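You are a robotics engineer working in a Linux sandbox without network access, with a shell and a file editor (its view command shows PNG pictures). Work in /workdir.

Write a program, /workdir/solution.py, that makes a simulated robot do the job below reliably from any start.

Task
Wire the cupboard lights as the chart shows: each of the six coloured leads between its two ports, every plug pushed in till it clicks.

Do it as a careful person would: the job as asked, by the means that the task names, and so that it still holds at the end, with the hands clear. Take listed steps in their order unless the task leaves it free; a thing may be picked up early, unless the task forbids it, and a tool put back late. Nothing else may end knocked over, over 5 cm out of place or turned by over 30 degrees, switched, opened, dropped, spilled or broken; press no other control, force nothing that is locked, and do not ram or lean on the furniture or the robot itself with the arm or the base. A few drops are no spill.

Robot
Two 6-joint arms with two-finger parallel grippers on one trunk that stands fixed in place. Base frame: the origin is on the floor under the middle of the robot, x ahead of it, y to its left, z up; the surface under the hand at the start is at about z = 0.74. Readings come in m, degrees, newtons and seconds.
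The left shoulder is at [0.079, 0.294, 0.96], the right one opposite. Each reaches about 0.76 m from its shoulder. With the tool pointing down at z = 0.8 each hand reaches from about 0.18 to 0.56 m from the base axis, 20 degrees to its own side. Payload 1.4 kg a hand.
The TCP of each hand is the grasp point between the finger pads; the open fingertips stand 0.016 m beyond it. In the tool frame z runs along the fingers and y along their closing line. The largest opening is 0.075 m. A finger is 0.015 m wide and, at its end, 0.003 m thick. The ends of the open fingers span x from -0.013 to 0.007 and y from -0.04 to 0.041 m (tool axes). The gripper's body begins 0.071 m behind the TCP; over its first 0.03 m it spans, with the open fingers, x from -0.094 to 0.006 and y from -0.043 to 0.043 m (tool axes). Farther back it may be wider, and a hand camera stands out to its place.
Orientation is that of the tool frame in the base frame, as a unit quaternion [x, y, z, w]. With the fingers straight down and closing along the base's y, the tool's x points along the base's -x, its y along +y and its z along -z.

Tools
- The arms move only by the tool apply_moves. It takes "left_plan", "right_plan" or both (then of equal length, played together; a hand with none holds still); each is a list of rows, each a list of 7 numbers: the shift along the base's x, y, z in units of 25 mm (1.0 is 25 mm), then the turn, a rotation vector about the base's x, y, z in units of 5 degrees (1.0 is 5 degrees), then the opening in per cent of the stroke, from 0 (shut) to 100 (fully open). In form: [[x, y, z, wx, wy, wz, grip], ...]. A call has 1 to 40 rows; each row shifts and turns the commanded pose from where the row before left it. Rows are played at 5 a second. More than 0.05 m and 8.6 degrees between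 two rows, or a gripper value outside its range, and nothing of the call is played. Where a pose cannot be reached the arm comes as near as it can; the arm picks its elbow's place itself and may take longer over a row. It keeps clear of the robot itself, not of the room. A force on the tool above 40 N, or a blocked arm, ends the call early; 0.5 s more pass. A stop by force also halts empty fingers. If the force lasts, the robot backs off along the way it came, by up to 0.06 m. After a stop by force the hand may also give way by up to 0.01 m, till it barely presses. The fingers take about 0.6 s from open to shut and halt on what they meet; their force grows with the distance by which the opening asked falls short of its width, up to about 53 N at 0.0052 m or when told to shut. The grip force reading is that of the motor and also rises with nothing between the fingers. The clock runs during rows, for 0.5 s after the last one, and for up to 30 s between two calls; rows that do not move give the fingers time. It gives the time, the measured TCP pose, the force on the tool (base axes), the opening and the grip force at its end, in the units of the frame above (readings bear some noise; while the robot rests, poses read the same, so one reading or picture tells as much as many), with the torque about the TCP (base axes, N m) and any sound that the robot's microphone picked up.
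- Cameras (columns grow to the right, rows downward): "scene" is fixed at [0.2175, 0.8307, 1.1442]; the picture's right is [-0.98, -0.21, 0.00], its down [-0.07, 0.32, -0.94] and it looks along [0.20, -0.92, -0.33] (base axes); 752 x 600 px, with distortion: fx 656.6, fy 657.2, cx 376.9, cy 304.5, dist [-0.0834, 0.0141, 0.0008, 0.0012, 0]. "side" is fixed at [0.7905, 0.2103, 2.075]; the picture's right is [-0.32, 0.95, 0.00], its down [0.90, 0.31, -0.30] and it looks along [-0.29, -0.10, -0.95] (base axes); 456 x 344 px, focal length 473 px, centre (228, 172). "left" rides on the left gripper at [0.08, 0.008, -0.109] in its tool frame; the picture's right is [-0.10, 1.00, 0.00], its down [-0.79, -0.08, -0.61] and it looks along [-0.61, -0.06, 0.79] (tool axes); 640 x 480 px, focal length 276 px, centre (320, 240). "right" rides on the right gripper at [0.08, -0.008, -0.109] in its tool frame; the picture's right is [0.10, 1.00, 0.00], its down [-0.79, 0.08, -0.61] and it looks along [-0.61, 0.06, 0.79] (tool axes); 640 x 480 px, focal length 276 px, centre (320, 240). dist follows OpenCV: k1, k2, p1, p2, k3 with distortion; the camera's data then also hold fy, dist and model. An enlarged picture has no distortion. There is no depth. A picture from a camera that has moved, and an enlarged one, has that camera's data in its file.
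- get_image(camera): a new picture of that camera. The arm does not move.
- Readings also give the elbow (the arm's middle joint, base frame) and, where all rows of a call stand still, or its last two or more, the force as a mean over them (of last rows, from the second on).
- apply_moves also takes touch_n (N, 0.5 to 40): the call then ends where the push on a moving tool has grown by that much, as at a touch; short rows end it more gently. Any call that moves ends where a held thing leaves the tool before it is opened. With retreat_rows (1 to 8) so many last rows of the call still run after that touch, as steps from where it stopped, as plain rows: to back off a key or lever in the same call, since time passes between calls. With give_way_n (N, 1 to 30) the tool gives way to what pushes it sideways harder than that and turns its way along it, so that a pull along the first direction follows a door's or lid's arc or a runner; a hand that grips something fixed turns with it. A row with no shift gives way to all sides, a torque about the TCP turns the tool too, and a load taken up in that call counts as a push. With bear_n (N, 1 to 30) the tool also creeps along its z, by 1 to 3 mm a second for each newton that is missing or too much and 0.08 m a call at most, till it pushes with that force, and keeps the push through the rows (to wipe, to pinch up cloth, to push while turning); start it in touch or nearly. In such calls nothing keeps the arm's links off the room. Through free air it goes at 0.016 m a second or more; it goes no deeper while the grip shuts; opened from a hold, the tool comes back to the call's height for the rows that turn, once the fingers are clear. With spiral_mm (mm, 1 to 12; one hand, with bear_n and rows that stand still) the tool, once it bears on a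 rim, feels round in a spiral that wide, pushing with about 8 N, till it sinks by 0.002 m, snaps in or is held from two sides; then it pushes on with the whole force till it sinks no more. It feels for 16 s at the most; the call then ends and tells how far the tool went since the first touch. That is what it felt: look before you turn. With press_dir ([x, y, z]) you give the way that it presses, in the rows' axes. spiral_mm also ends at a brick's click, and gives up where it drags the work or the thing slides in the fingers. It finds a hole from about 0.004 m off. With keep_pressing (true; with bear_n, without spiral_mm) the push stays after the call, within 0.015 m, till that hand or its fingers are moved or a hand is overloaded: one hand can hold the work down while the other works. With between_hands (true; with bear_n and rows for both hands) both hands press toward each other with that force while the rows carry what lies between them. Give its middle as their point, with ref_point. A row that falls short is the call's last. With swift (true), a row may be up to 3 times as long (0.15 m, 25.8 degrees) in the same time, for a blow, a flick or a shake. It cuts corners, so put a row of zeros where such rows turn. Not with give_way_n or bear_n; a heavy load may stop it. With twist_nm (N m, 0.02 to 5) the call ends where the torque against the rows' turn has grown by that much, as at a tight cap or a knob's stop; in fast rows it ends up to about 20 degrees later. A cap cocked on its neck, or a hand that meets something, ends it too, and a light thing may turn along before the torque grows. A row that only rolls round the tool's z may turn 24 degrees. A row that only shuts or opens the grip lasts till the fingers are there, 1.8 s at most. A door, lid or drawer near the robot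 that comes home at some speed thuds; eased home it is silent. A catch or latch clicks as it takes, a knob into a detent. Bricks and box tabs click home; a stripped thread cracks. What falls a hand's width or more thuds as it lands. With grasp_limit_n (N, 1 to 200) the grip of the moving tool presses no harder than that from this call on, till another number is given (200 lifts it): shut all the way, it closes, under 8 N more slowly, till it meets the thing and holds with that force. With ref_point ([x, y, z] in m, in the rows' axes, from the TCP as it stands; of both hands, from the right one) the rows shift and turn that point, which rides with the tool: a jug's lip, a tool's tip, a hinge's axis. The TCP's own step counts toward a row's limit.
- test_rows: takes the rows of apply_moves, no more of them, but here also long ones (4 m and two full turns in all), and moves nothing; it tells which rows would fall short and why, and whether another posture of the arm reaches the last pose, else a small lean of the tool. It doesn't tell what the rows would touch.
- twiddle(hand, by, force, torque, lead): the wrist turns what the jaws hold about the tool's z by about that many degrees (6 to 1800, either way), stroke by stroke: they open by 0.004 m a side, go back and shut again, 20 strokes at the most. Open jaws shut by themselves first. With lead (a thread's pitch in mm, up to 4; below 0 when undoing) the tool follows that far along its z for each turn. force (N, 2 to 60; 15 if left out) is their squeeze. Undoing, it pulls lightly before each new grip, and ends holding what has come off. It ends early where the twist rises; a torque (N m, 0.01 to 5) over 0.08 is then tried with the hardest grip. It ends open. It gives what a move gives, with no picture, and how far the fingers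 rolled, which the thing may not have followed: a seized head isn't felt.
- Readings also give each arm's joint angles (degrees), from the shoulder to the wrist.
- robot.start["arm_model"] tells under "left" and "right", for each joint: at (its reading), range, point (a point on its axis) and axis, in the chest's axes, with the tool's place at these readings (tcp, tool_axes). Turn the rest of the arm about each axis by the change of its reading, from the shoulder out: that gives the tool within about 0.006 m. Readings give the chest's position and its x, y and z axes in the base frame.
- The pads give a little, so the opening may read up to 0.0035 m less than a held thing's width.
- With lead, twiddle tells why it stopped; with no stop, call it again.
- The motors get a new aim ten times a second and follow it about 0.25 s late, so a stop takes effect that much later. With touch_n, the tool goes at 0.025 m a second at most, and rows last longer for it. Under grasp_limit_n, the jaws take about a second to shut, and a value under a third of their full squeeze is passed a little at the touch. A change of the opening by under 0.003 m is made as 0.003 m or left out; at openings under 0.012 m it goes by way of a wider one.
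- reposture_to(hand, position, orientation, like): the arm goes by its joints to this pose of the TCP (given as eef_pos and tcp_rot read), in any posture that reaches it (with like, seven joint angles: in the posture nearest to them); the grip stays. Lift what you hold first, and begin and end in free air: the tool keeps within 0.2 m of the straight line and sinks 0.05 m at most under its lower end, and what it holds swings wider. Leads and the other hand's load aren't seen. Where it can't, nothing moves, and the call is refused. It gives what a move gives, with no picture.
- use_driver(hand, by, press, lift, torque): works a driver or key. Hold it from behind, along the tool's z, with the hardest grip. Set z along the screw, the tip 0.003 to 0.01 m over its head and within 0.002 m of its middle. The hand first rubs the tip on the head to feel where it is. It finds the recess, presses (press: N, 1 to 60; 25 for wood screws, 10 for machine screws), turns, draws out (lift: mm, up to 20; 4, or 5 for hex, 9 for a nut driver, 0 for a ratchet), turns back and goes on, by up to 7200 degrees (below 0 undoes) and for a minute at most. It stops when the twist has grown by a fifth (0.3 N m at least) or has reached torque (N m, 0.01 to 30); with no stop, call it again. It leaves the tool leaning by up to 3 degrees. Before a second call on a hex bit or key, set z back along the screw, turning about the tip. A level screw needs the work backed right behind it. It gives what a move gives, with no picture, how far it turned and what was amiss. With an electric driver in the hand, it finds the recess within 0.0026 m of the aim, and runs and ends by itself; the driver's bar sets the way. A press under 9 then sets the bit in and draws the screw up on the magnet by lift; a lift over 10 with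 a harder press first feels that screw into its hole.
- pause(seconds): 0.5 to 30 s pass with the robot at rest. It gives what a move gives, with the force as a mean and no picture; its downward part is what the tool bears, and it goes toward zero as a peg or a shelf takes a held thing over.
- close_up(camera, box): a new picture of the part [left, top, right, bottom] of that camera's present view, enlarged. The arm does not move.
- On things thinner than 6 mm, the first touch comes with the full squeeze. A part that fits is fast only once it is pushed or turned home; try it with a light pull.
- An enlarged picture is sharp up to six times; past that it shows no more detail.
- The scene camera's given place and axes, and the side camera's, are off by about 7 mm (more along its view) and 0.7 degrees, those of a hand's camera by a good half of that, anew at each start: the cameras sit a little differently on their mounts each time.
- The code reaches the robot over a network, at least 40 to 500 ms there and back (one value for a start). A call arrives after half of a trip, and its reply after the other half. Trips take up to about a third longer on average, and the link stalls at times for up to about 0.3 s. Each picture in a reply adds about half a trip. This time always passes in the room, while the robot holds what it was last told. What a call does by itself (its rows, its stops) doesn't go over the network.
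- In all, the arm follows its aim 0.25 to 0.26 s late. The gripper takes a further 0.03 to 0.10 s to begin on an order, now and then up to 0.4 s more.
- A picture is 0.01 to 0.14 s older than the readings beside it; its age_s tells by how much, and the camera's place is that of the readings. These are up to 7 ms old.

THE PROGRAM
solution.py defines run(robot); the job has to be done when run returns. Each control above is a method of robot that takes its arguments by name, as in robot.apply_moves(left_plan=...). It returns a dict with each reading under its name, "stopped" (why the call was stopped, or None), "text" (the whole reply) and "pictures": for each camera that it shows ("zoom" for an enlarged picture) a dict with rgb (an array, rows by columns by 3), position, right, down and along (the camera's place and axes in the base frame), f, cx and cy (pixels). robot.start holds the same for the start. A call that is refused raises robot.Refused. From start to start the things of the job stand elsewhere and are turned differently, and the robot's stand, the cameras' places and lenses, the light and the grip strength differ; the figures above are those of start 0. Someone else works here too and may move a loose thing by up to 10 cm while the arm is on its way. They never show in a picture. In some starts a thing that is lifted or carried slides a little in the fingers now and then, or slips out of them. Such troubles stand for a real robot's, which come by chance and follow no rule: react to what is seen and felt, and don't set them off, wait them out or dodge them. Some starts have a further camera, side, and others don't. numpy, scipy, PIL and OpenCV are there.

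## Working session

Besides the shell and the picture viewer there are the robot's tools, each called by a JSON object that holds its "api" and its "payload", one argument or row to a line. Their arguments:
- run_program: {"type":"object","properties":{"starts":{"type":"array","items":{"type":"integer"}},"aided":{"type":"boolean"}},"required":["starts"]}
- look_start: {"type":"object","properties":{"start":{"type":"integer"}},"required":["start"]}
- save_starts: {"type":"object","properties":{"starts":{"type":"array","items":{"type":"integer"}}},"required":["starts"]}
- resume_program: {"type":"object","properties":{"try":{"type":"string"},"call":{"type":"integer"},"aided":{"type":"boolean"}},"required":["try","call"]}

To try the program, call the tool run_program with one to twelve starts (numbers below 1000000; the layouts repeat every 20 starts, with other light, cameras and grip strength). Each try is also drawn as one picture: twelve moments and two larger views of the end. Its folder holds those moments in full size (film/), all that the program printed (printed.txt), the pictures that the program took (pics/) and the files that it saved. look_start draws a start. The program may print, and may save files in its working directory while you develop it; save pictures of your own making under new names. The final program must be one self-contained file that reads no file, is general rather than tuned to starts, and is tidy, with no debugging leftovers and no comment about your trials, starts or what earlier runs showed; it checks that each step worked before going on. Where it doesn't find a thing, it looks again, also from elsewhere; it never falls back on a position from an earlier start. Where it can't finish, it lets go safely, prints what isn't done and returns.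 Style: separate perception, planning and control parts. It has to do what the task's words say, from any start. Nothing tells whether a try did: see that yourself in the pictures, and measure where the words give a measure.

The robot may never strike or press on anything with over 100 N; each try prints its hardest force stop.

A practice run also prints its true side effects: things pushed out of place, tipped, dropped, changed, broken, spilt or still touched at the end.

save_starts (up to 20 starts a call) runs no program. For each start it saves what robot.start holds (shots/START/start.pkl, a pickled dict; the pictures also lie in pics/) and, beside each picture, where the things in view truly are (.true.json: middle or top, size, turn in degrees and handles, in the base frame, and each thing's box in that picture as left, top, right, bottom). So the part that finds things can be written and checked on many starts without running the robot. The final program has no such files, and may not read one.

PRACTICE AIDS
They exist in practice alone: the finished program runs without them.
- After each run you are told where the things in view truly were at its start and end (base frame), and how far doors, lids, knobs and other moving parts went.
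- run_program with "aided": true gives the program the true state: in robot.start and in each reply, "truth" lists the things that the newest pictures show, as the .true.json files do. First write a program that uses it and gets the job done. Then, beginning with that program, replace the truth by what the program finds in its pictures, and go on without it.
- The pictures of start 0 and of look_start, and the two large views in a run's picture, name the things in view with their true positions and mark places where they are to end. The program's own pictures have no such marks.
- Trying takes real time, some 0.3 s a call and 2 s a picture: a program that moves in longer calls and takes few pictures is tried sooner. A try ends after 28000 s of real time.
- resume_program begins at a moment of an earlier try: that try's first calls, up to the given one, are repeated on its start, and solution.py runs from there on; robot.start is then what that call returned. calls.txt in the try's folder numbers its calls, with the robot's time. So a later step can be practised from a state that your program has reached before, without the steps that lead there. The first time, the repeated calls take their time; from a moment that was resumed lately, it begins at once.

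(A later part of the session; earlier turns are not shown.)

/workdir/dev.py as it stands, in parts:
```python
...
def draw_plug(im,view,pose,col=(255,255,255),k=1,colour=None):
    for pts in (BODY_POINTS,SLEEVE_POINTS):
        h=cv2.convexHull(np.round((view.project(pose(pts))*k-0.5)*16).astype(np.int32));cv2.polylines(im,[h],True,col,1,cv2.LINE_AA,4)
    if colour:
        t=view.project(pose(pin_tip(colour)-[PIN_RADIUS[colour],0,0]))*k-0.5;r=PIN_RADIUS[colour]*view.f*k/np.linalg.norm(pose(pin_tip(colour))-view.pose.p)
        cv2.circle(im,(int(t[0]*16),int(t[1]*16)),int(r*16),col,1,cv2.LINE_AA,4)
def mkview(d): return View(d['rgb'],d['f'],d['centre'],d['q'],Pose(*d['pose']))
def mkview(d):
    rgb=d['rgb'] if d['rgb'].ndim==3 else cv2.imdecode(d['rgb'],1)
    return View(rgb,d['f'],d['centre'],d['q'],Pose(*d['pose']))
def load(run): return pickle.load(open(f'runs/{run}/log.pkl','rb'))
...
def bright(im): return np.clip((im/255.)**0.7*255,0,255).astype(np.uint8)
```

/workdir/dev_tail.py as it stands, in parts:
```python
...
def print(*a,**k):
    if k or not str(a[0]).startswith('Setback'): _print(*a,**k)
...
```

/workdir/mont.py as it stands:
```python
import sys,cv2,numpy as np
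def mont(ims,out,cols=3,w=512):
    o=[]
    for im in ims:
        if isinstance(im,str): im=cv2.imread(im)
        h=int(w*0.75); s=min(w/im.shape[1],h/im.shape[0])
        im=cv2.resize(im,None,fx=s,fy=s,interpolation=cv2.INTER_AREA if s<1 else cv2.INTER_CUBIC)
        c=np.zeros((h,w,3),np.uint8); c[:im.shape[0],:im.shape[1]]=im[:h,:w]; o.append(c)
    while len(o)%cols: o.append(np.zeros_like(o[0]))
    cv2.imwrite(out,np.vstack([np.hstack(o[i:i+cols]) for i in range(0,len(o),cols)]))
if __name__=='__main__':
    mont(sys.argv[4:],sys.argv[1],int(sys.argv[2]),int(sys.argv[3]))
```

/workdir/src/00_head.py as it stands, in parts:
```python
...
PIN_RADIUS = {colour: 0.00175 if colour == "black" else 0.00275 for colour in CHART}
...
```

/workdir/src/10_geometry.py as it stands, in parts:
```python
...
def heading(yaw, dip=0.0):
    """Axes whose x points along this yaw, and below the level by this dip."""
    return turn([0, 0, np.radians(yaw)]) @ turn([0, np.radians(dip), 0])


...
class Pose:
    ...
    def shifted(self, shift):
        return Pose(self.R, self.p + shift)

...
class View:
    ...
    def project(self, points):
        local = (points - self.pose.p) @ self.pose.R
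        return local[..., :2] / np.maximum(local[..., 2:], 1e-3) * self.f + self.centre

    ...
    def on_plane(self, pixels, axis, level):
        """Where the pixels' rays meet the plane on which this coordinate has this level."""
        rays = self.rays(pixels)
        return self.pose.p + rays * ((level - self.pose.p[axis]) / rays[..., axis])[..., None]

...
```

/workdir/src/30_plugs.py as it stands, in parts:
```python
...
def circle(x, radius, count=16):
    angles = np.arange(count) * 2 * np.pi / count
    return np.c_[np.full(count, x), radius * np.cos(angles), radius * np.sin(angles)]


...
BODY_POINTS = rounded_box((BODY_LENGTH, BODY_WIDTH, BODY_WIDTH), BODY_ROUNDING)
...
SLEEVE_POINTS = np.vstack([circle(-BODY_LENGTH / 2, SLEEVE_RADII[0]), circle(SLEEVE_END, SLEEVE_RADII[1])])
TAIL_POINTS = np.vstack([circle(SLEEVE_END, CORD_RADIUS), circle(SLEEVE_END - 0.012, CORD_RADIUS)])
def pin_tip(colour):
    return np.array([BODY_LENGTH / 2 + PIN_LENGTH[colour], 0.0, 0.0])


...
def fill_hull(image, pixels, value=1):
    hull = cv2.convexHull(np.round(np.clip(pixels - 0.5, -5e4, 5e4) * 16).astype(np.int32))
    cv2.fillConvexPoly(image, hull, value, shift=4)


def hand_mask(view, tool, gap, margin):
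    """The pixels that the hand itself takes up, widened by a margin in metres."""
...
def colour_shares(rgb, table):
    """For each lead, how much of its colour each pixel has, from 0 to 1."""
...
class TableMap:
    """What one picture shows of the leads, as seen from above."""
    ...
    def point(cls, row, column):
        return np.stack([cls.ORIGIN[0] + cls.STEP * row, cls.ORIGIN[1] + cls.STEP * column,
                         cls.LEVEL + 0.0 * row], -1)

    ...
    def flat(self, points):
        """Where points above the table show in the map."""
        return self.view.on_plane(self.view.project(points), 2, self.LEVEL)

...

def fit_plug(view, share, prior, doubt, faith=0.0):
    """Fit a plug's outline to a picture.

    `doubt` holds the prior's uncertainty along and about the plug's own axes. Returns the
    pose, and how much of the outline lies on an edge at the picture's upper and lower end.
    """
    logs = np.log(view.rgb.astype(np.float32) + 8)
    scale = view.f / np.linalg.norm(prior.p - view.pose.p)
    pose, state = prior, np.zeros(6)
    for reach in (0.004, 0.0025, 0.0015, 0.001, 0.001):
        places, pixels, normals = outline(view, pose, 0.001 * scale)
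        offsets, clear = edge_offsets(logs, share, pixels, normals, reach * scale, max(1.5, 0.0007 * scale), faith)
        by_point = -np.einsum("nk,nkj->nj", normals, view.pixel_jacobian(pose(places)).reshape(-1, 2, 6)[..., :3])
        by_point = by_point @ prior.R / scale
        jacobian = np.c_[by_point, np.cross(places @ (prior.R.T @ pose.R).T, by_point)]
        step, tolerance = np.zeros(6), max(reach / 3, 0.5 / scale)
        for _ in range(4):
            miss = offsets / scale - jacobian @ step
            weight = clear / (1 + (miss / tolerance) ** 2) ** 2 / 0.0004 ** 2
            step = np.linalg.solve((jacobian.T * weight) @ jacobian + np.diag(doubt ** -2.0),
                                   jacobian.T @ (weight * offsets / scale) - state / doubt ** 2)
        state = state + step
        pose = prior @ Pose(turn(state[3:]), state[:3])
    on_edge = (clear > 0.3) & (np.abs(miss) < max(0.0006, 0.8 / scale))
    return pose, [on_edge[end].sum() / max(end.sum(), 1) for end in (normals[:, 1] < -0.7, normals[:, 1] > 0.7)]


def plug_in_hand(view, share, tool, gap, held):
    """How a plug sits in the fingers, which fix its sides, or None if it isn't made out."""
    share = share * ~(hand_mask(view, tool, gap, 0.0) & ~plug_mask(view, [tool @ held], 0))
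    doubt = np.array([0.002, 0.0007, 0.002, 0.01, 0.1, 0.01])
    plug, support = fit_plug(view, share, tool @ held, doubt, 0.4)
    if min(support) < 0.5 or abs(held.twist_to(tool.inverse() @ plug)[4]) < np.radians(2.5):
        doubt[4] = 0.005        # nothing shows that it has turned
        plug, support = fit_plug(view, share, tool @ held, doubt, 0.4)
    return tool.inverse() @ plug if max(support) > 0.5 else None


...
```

View /workdir/v/l.png

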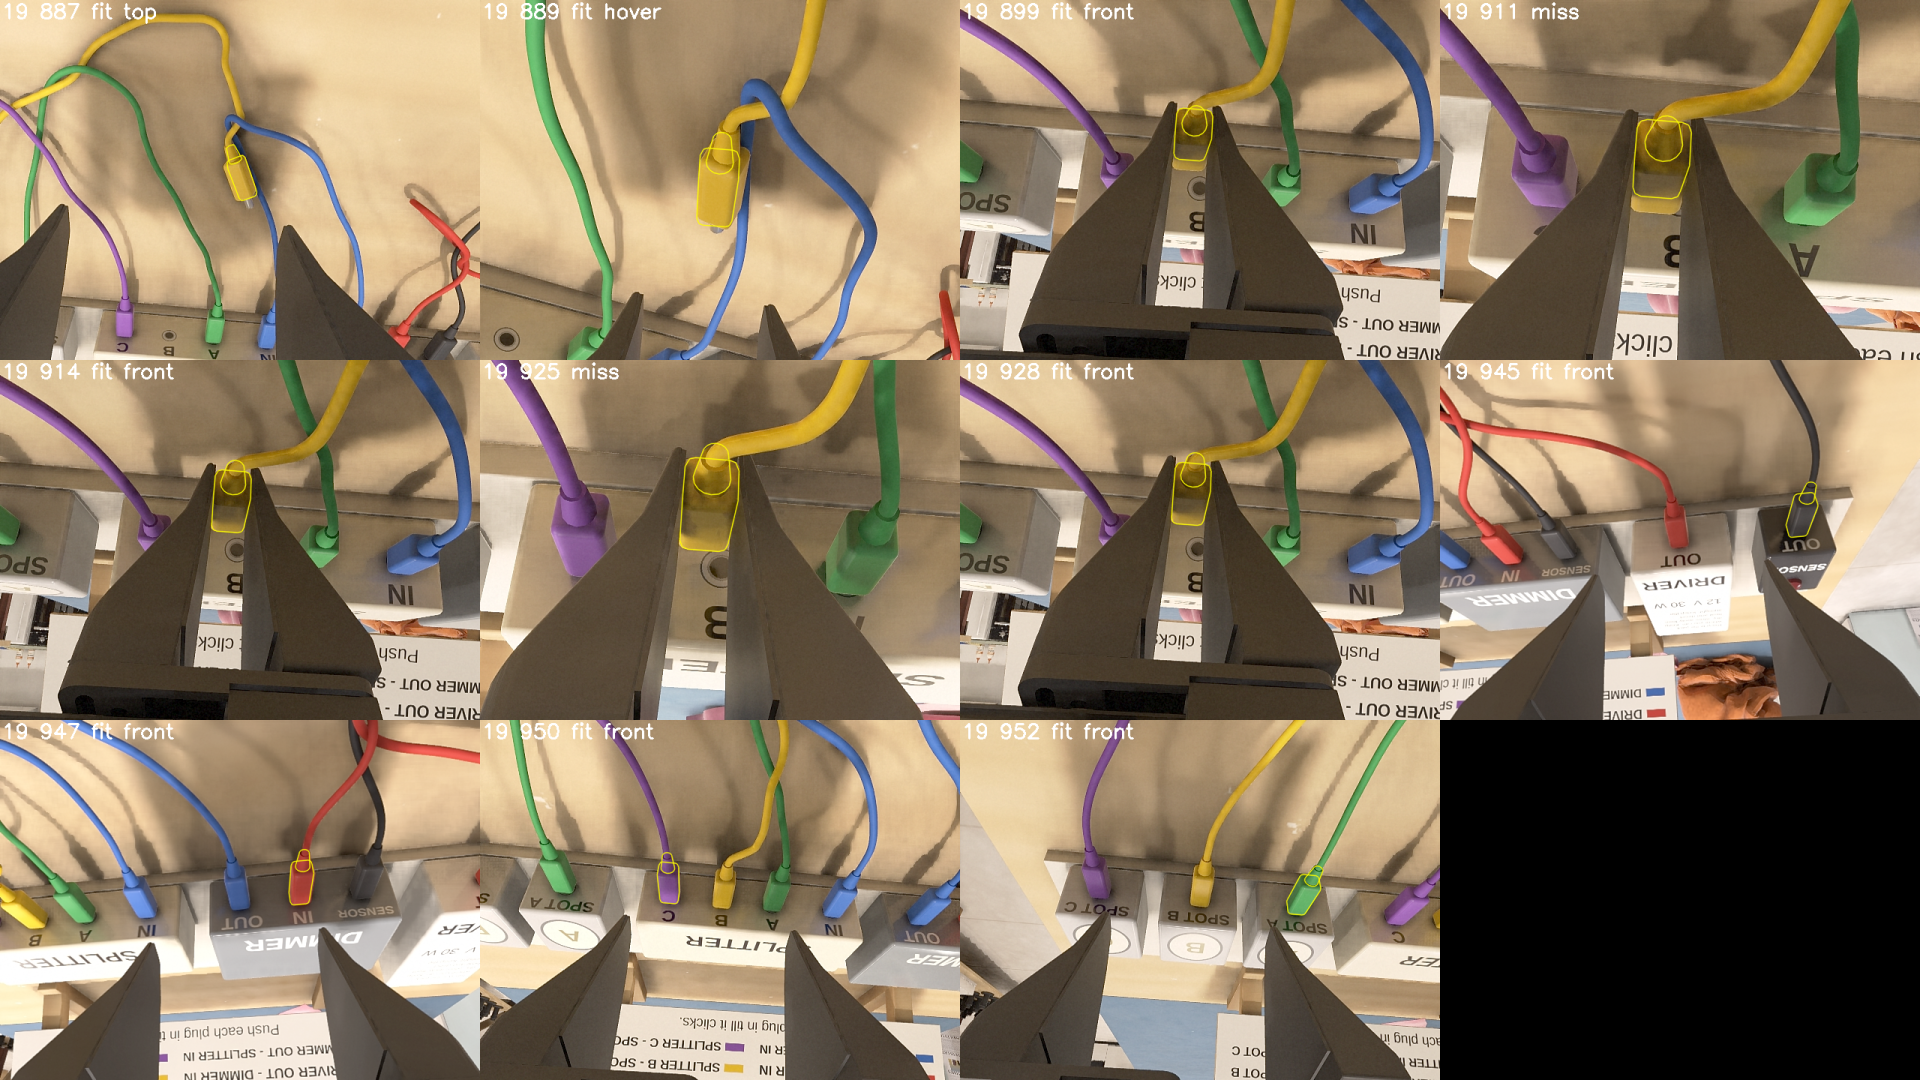

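```bash
cd /workdir && cp -r src src_old_0350 && nproc && cat > t_dip.py <<'E'
from dev import *
from multiprocessing import Pool
def propped(colour,x,y,yaw,dip):
    axes=heading(yaw,dip);pts=np.vstack([BODY_POINTS,SLEEVE_POINTS,circle(pin_tip(colour)[0],PIN_RADIUS[colour])])
    return Pose(axes,np.array([x,y,-(pts@axes[2]).min()]))
def match(self,colour,row,column,yaws,dip,half=44,reach=10,tail_on=True):
    shown = BODY_POINTS[BODY_POINTS[:, 2] > 0] if colour == "black" else BODY_POINTS
    patch = cv2.getRectSubPix(np.where(self.seen, self.shares[colour], np.float32(0.4)),(2 * (half + reach) + 1,) * 2, (float(column), float(row)))
    centre = self.point(row, column);best = (-1.0, None)
    z=propped(colour,0,0,0,dip).p[2]
    c=self.view.on_plane(self.view.project(centre),2,z)
    for yaw in yaws:
        pose = propped(colour,c[0],c[1],yaw,dip)
        body, top, sleeve, tail = masks = np.zeros((4, 2 * half + 1, 2 * half + 1), np.uint8)
        for mask, part in zip(masks, (BODY_POINTS, shown, SLEEVE_POINTS, TAIL_POINTS)):
            fill_hull(mask, (self.cell(self.flat(pose(part))) - [row, column] + half + 0.5)[:, ::-1])
        around = (cv2.distanceTransform(1 - (body | sleeve), cv2.DIST_L2, 3) < 5) & ~masks.any(0)
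        inside = top | sleeve | (tail if tail_on else 0)
        rating = cv2.matchTemplate(patch, np.float32(inside / inside.sum() - around / around.sum()), cv2.TM_CCORR)
        r, cc = np.unravel_index(rating.argmax(), rating.shape)
        if rating[r, cc] > best[0]:
            best = (float(rating[r, cc]), pose.shifted(self.STEP * np.array([r - reach, cc - reach, 0])))
    return best
DIPS=(-16,-8,0,8,16,24,32,40,48)
def one(run):
    out=[]
    for r in load(run):
        if r['tag'] in('fit','lost') and r['stage'] in('hover','top') and r.get('v') is not None:
            v=mkview(r['v']);tool=Pose(*r['tool']);t=TableMap(v,hand_mask(v,tool,r['gap'],0.003),r['table']);p=Pose(*r['plug'])
            cell=np.round(t.cell(t.flat(p.p[None])[0]))
            res=[match(t,r['colour'],*cell,p.yaw+np.arange(-32,33,8),d,tail_on=False) for d in DIPS]
            out.append(dict(run=run,n=r['n'],stage=r['stage'],tag=r['tag'],colour=r['colour'],ratings=np.array([a for a,b in res]),poses=[(b.R,b.p) for a,b in res],flat=r['plug']))
    return out
if __name__=='__main__':
    runs=[p.split('/')[1] for p in sorted(glob.glob('runs/01[78]_*/log.pkl'))]
    with Pool(4) as P: R=sum(P.map(one,runs),[])
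    pickle.dump(R,open('v/dips.pkl','wb'))
    from collections import Counter
    for st in('hover','top'):
        for blk in(0,1):
            print(st,'black' if blk else 'col',sorted(Counter(DIPS[x['ratings'].argmax()] for x in R if x['stage']==st and (x['colour']=='black')==blk).items()))
    for x in R:
        g=x['ratings'].max()-x['ratings'][2]
        if g>0.025 and x['stage']=='hover': print(x['run'],x['n'],x['tag'],x['colour'],DIPS[x['ratings'].argmax()],'%.2f'%g,(x['ratings']*100).astype(int))
E
time python t_dip.py
```

```text
2
hover col [(-16, 3), (-8, 4), (0, 231), (8, 39), (16, 12), (24, 11), (32, 5), (40, 4), (48, 1)]
hover black [(0, 6), (8, 47), (16, 1), (24, 3)]
top col [(-16, 27), (-8, 50), (0, 225), (8, 33), (16, 22), (24, 11), (32, 14), (40, 13), (48, 7)]
top black [(0, 7), (8, 14), (16, 31), (24, 11), (32, 5), (40, 2)]
017_start10 252 fit black 24 0.11 [46 50 56 59 64 67 66 64 58]
017_start12 76 fit black 8 0.04 [69 72 79 84 81 80 77 73 68]
017_start12 281 fit blue 8 0.04 [75 77 84 88 86 69 65 72 77]
017_start13 276 fit black 16 0.03 [64 69 75 78 78 77 76 72 64]
017_start14 201 fit red 8 0.03 [73 77 82 85 83 79 72 68 68]
017_start4 51 fit black 8 0.04 [74 78 84 87 83 83 78 74 71]
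017_start4 234 fit red 8 0.03 [77 81 89 92 85 80 72 68 69]
017_start4 248 fit red 8 0.05 [76 80 85 90 85 77 70 69 72]
017_start7 53 fit green 8 0.03 [71 75 82 85 83 81 72 68 68]
017_start9 316 fit purple 32 0.05 [67 71 75 71 65 74 80 76 73]
018_start1012 78 fit black 8 0.03 [65 68 75 78 78 77 76 75 66]
018_start1012 330 fit blue 8 0.04 [44 46 48 52 49 46 46 40 33]
018_start123446 285 fit red 8 0.05 [70 74 85 89 83 80 71 68 68]
018_start16 77 fit black 8 0.03 [70 74 80 82 80 79 77 73 69]
018_start16 187 fit blue 16 0.08 [61 63 69 71 76 74 63 61 66]
018_start16 210 fit blue 24 0.09 [64 66 70 72 74 78 78 71 74]
018_start16 226 fit blue 24 0.10 [60 65 70 73 75 80 76 72 71]
018_start16 301 fit blue 24 0.15 [58 61 66 71 76 80 79 76 72]
018_start16 371 fit blue 32 0.13 [63 64 67 70 74 78 80 75 62]
018_start16 387 fit blue 24 0.16 [57 61 68 71 79 83 80 76 73]
018_start16 591 fit red 16 0.07 [69 73 79 83 86 78 70 69 70]
018_start16 671 fit blue 24 0.13 [57 59 62 65 72 74 67 62 61]
018_start16 700 fit blue 16 0.07 [44 45 49 52 56 53 47 48 48]
018_start16 720 lost blue 24 0.06 [41 43 47 51 53 53 46 46 48]
018_start16 740 fit blue 16 0.07 [43 45 49 51 56 52 47 46 49]
018_start16 760 fit blue 16 0.09 [48 49 52 55 61 58 56 56 50]
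018_start16 779 fit blue 24 0.21 [56 58 61 66 75 81 74 70 78]
018_start16 805 lost blue 24 0.07 [56 67 81 80 84 88 65 52 45]
018_start16 822 fit blue 16 0.15 [68 68 70 74 85 64 51 45 42]
018_start16 834 fit blue 24 0.04 [ 5  5  6  6  7 10  9  9  8]
018_start16 837 fit blue 40 0.05 [ 4  5  5  5  7  9 10 10  9]
018_start17 363 fit green 8 0.03 [78 83 86 89 83 81 73 68 69]
018_start17 379 fit green 8 0.03 [77 83 87 90 85 81 70 66 67]
018_start18 297 fit black 8 0.04 [66 70 75 79 77 77 75 73 66]
018_start19 319 fit yellow 16 0.08 [61 68 76 78 84 73 66 75 72]
018_start19 336 fit yellow 16 0.04 [66 69 74 77 78 77 71 74 75]
018_start19 354 fit yellow 32 0.09 [62 63 68 68 74 75 77 76 67]
018_start19 425 fit yellow 40 0.08 [64 64 67 68 73 75 75 76 66]
018_start19 493 fit yellow 40 0.09 [61 62 68 67 73 75 77 77 67]
018_start19 563 fit yellow 32 0.09 [63 64 68 68 74 75 78 76 71]
018_start19 688 fit yellow 32 0.09 [62 63 68 66 72 76 77 76 67]
018_start19 758 fit yellow -16 0.05 [72 68 67 65 66 63 55 44 36]
018_start19 776 lost yellow 40 0.26 [40 43 45 49 53 59 68 72 64]
018_start19 792 fit yellow 24 0.14 [53 55 61 66 69 74 73 73 71]
018_start19 808 fit yellow 16 0.10 [67 72 80 84 90 88 76 69 72]
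018_start19 825 fit yellow 16 0.11 [67 72 80 84 91 87 76 69 70]
018_start19 841 fit yellow -8 0.09 [78 81 73 66 60 57 53 49 47]
018_start19 857 fit yellow -16 0.10 [85 84 75 65 58 52 49 47 45]
018_start2024 52 fit black 8 0.03 [70 74 79 82 79 80 77 75 67]
018_start2024 78 fit black 8 0.03 [69 73 77 81 77 78 76 73 65]
018_start2024 221 fit red 8 0.03 [79 84 89 92 85 79 72 67 67]
018_start55555 80 fit black 8 0.03 [73 77 81 84 80 82 79 76 68]
018_start70011 325 fit green 8 0.03 [77 83 87 90 84 78 72 68 69]
018_start999985 52 fit black 8 0.03 [70 75 80 83 82 81 78 75 71]
018_start999985 270 fit blue 8 0.04 [75 81 89 92 85 78 71 70 73]
real	1m31.815s
user	2m45.537s
sys	0m6.835s
```

```bash
cd /workdir && cat > t_dip2.py <<'E'
from t_dip import *
import inspect
src=open('src/30_plugs.py').read();a=src.index('def fit_plug');b=src.index('def plug_in_hand')
exec(src[a:b].replace('def fit_plug','def fit2').replace("return pose, [on_edge","return pose, float(np.mean(np.minimum(1,clear*2)*np.exp(-(miss/max(0.0005,0.8/scale))**2))), [on_edge"))
def settle(colour,view,pose):
    pts=np.vstack([BODY_POINTS,SLEEVE_POINTS,circle(pin_tip(colour)[0],PIN_RADIUS[colour])])
    ray=pose.p-view.pose.p
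    return pose.shifted(-ray*pose(pts)[:,2].min()/ray[2])
def dip_of(p): return -np.degrees(np.arcsin(p.R[2,0]))
def roll_of(p): return np.degrees(np.arctan2(p.R[2,1],p.R[2,2]))
R=pickle.load(open('v/dips.pkl','rb'))
def two(run):
    out=[];xs={x['n']:x for x in R if x['run']==run}
    for r in load(run):
        if r['tag'] in('fit','lost') and r['stage'] in('hover','top') and r.get('v') is not None and r['n'] in xs:
            x=xs[r['n']];v=mkview(r['v']);share=colour_shares(v.rgb,r['table'])[r['colour']]
            flat=fit2(v,share,Pose(*x['poses'][2]),np.array([0.003, 0.003, 1e-4, 0.01, 0.01, 0.15]))
            res=[]
            for i in (0,2,4,6,7):
                p,s,e=fit2(v,share,Pose(*x['poses'][i]),np.array([0.003, 0.003, 0.003, 0.15, 0.12, 0.15]))
                p=settle(r['colour'],v,p);res.append((s,dip_of(p),roll_of(p),(p.R,p.p),e))
            out.append(dict(x,flat_s=flat[1],flat_e=flat[2],res=res))
    return out
if __name__=='__main__':
    runs=sorted({x['run'] for x in R})
    with Pool(2) as P: Q=sum(P.map(two,runs),[])
    pickle.dump(Q,open('v/dips2.pkl','wb'))
    for st in('hover','top'):
      for blk in(0,1):
        d=[max(x['res'],key=lambda r:r[0]) for x in Q if x['stage']==st and (x['colour']=='black')==blk]
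        print(st,blk,np.histogram([r[1] for r in d],[-90,-15,-8,-4,-2,2,4,8,15,25,90])[0],'flat support',np.percentile([x['flat_s'] for x in Q if x['stage']==st and (x['colour']=='black')==blk],[5,25,50,75]))
    for x in Q:
        b=max(x['res'],key=lambda r:r[0])
        if x['stage']=='hover' and abs(b[1])>5: print(x['run'],x['n'],x['tag'],x['colour'],'flat %.2f'%x['flat_s'],'best %.2f dip %.0f roll %.0f'%b[:3],' '.join('%.0f:%.2f'%(r[1],r[0]) for r in x['res']))
E
time python t_dip2.py
```

```text
hover 0 [  3   2   1   4 211  43  11   9  10  16] flat support [0.3184 0.7496 0.8405 0.8933]
hover 1 [ 0  0  0  0 40 12  2  2  0  1] flat support [0.4681 0.5847 0.6406 0.7257]
top 0 [ 23  28   2  19  70  38 113  45  28  36] flat support [0.3342 0.5412 0.6704 0.7662]
top 1 [ 1  0  0  0  7  4 23 16  2 17] flat support [0.3927 0.4959 0.5636 0.6279]
017_start10 252 fit black flat 0.15 best 0.30 dip 49 roll 2 -12:0.16 12:0.17 15:0.25 28:0.25 49:0.30
017_start12 183 fit green flat 0.70 best 0.74 dip 10 roll 4 -12:0.38 1:0.73 10:0.74 31:0.45 43:0.49
017_start12 281 fit blue flat 0.64 best 0.92 dip 10 roll -0 -10:0.58 9:0.91 10:0.92 31:0.36 47:0.64
017_start13 276 fit black flat 0.41 best 0.63 dip 7 roll 0 -17:0.34 7:0.63 11:0.47 33:0.54 39:0.50
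017_start15 252 lost red flat 0.28 best 0.52 dip -6 roll -6 -22:0.46 -6:0.52 14:0.44 30:0.34 44:0.38
017_start2 155 fit black flat 0.63 best 0.69 dip 13 roll -3 -14:0.42 2:0.68 13:0.69 29:0.54 42:0.52
017_start4 248 fit red flat 0.77 best 0.96 dip 7 roll 2 -16:0.57 6:0.96 7:0.96 26:0.57 43:0.44
017_start7 53 fit green flat 0.75 best 0.78 dip 12 roll 1 -9:0.61 1:0.76 12:0.78 25:0.70 48:0.31
018_start1012 187 fit green flat 0.83 best 0.83 dip 11 roll 0 -18:0.51 0:0.83 11:0.83 42:0.50 44:0.49
018_start1012 330 fit blue flat 0.37 best 0.79 dip 12 roll 3 -17:0.33 10:0.63 12:0.79 34:0.53 33:0.52
018_start16 187 fit blue flat 0.30 best 0.71 dip 20 roll -1 -10:0.29 17:0.67 18:0.70 20:0.71 48:0.41
018_start16 210 fit blue flat 0.40 best 0.76 dip 29 roll 1 -15:0.46 -7:0.47 6:0.42 29:0.76 37:0.32
018_start16 226 fit blue flat 0.46 best 0.67 dip 26 roll -4 -17:0.40 2:0.49 8:0.52 26:0.67 45:0.65
018_start16 301 fit blue flat 0.26 best 0.64 dip 31 roll -5 -18:0.36 3:0.33 18:0.57 31:0.64 42:0.52
018_start16 371 fit blue flat 0.37 best 0.82 dip 34 roll -10 -21:0.44 -2:0.39 19:0.47 34:0.82 34:0.72
018_start16 387 fit blue flat 0.35 best 0.78 dip 27 roll -0 -11:0.25 6:0.41 27:0.78 28:0.69 44:0.55
018_start16 591 fit red flat 0.73 best 0.85 dip 14 roll -5 -10:0.62 1:0.78 14:0.85 25:0.62 45:0.37
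018_start16 671 fit blue flat 0.27 best 0.71 dip 24 roll 1 -13:0.25 1:0.28 22:0.67 24:0.71 45:0.47
018_start16 700 fit blue flat 0.32 best 0.68 dip 20 roll -3 -10:0.26 6:0.37 20:0.68 27:0.60 39:0.40
018_start16 720 lost blue flat 0.32 best 0.70 dip 22 roll 1 -10:0.29 4:0.38 18:0.66 22:0.70 40:0.45
018_start16 740 fit blue flat 0.33 best 0.71 dip 22 roll 2 -9:0.27 6:0.40 19:0.68 22:0.71 40:0.45
018_start16 760 fit blue flat 0.19 best 0.58 dip 19 roll -1 -16:0.18 3:0.18 19:0.58 37:0.41 44:0.52
018_start16 779 fit blue flat 0.38 best 0.68 dip 26 roll -1 -9:0.31 5:0.47 24:0.63 26:0.68 52:0.43
018_start16 805 lost blue flat 0.45 best 0.78 dip 20 roll -3 -9:0.54 1:0.51 20:0.78 23:0.78 30:0.49
018_start16 822 fit blue flat 0.32 best 0.78 dip 19 roll 6 -18:0.34 3:0.40 19:0.78 23:0.59 30:0.29
018_start16 834 fit blue flat 0.02 best 0.03 dip 31 roll 1 -18:0.02 -0:0.02 16:0.00 31:0.03 40:0.00
018_start16 837 fit blue flat 0.00 best 0.00 dip -16 roll 0 -16:0.00 -0:0.00 16:0.00 32:0.00 40:0.00
018_start16 839 fit blue flat 0.00 best 0.00 dip -16 roll 0 -16:0.00 -0:0.00 16:0.00 32:0.00 40:0.00
018_start16 841 fit blue flat 0.00 best 0.00 dip -16 roll 0 -16:0.00 -0:0.00 16:0.00 32:0.00 40:0.00
018_start17 132 fit black flat 0.76 best 0.80 dip 12 roll -1 -8:0.56 4:0.80 12:0.80 32:0.40 33:0.50
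018_start19 319 fit yellow flat 0.44 best 0.82 dip 12 roll 1 11:0.79 10:0.75 12:0.82 16:0.82 47:0.67
018_start19 336 fit yellow flat 0.27 best 0.47 dip 30 roll -1 -17:0.27 0:0.27 18:0.44 30:0.47 40:0.45
018_start19 354 fit yellow flat 0.37 best 0.81 dip 32 roll 9 -8:0.30 5:0.42 16:0.50 32:0.81 42:0.68
018_start19 425 fit yellow flat 0.38 best 0.81 dip 34 roll 11 -7:0.27 7:0.38 20:0.43 34:0.81 34:0.73
018_start19 493 fit yellow flat 0.30 best 0.75 dip 34 roll 10 -7:0.28 6:0.33 20:0.43 34:0.75 36:0.66
018_start19 563 fit yellow flat 0.30 best 0.79 dip 33 roll 10 -11:0.32 5:0.35 23:0.50 33:0.79 40:0.77
018_start19 688 fit yellow flat 0.36 best 0.81 dip 33 roll 10 -9:0.23 6:0.34 22:0.55 33:0.81 40:0.60
018_start19 758 fit yellow flat 0.38 best 0.57 dip 29 roll -2 -16:0.56 3:0.51 16:0.52 28:0.54 29:0.57
018_start19 776 lost yellow flat 0.23 best 0.93 dip 36 roll -30 -7:0.28 -5:0.27 23:0.47 32:0.39 36:0.93
018_start19 792 fit yellow flat 0.21 best 0.71 dip 26 roll 21 -14:0.27 9:0.30 26:0.71 33:0.54 35:0.61
018_start19 808 fit yellow flat 0.47 best 0.85 dip 16 roll -0 -13:0.37 16:0.85 17:0.85 20:0.84 40:0.38
018_start19 825 fit yellow flat 0.47 best 0.93 dip 16 roll -0 -12:0.41 16:0.92 16:0.93 22:0.84 41:0.45
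018_start19 841 fit yellow flat 0.35 best 0.80 dip -13 roll -8 -13:0.80 -11:0.68 10:0.33 29:0.27 37:0.26
018_start19 857 fit yellow flat 0.45 best 0.80 dip -14 roll 1 -14:0.80 -10:0.77 14:0.42 29:0.36 38:0.26
018_start2024 221 fit red flat 0.74 best 0.90 dip 6 roll -0 -12:0.55 4:0.89 6:0.90 20:0.76 41:0.42
018_start3333 237 fit black flat 0.66 best 0.83 dip 7 roll 3 -10:0.52 5:0.82 7:0.83 30:0.35 42:0.24
018_start3333 380 fit purple flat 0.54 best 0.90 dip 8 roll 0 -10:0.67 9:0.89 8:0.90 7:0.89 34:0.50
018_start999985 270 fit blue flat 0.62 best 0.95 dip 10 roll -0 -13:0.52 9:0.91 10:0.95 26:0.63 52:0.46
real	1m4.001s
user	1m54.430s
sys	0m3.439s
```

```bash
cd /workdir && cat > t_dip3.py <<'E'
from t_dip2 import *
Q=pickle.load(open('v/dips2.pkl','rb'));ims=[];Ls={}
for x in Q:
    b=max(x['res'],key=lambda r:r[0])
    if x['stage']==sys.argv[1] and b[0]-x['flat_s']>0.12 and abs(b[1])>4 and b[0]>0.25 and not (x['run']=='018_start16' and x['n'] in(720,740,760)) and not (x['run']=='018_start19' and x['n'] in(493,563,688,825)):
        L=Ls.setdefault(x['run'],None) or load(x['run']);Ls={x['run']:L}
        r=[r for r in L if r['n']==x['n'] and r.get('v') is not None][0]
        v=mkview(r['v']);im=bright(v.rgb[...,::-1]).copy();p=Pose(*b[3]);c=v.project(p.p).astype(int);h=80 if x['stage']=='hover' else 45
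        k=120/h;im=cv2.resize(im,None,fx=k,fy=k,interpolation=cv2.INTER_CUBIC);draw_plug(im,v,p,(255,255,255),k)
        c=(c*k).astype(int);x0=np.clip(c[0]-120,0,im.shape[1]-240);y0=np.clip(c[1]-120,0,im.shape[0]-240);im=im[y0:y0+240,x0:x0+240].copy()
        cv2.putText(im,'%s %d d%.0f'%(x['run'][9:],x['n'],b[1]),(2,18),0,.6,(255,255,255),2);cv2.putText(im,'%.2f %.2f'%(x['flat_s'],b[0]),(2,234),0,.6,(0,0,0),2);ims.append(im)
print(len(ims));ims=ims[:40];ims+=[0*ims[0]]*(-len(ims)%8)
cv2.imwrite('v/l.png',np.vstack([np.hstack(ims[i:i+8]) for i in range(0,len(ims),8)]))
E
python t_dip3.py hover
```

```text
36
```

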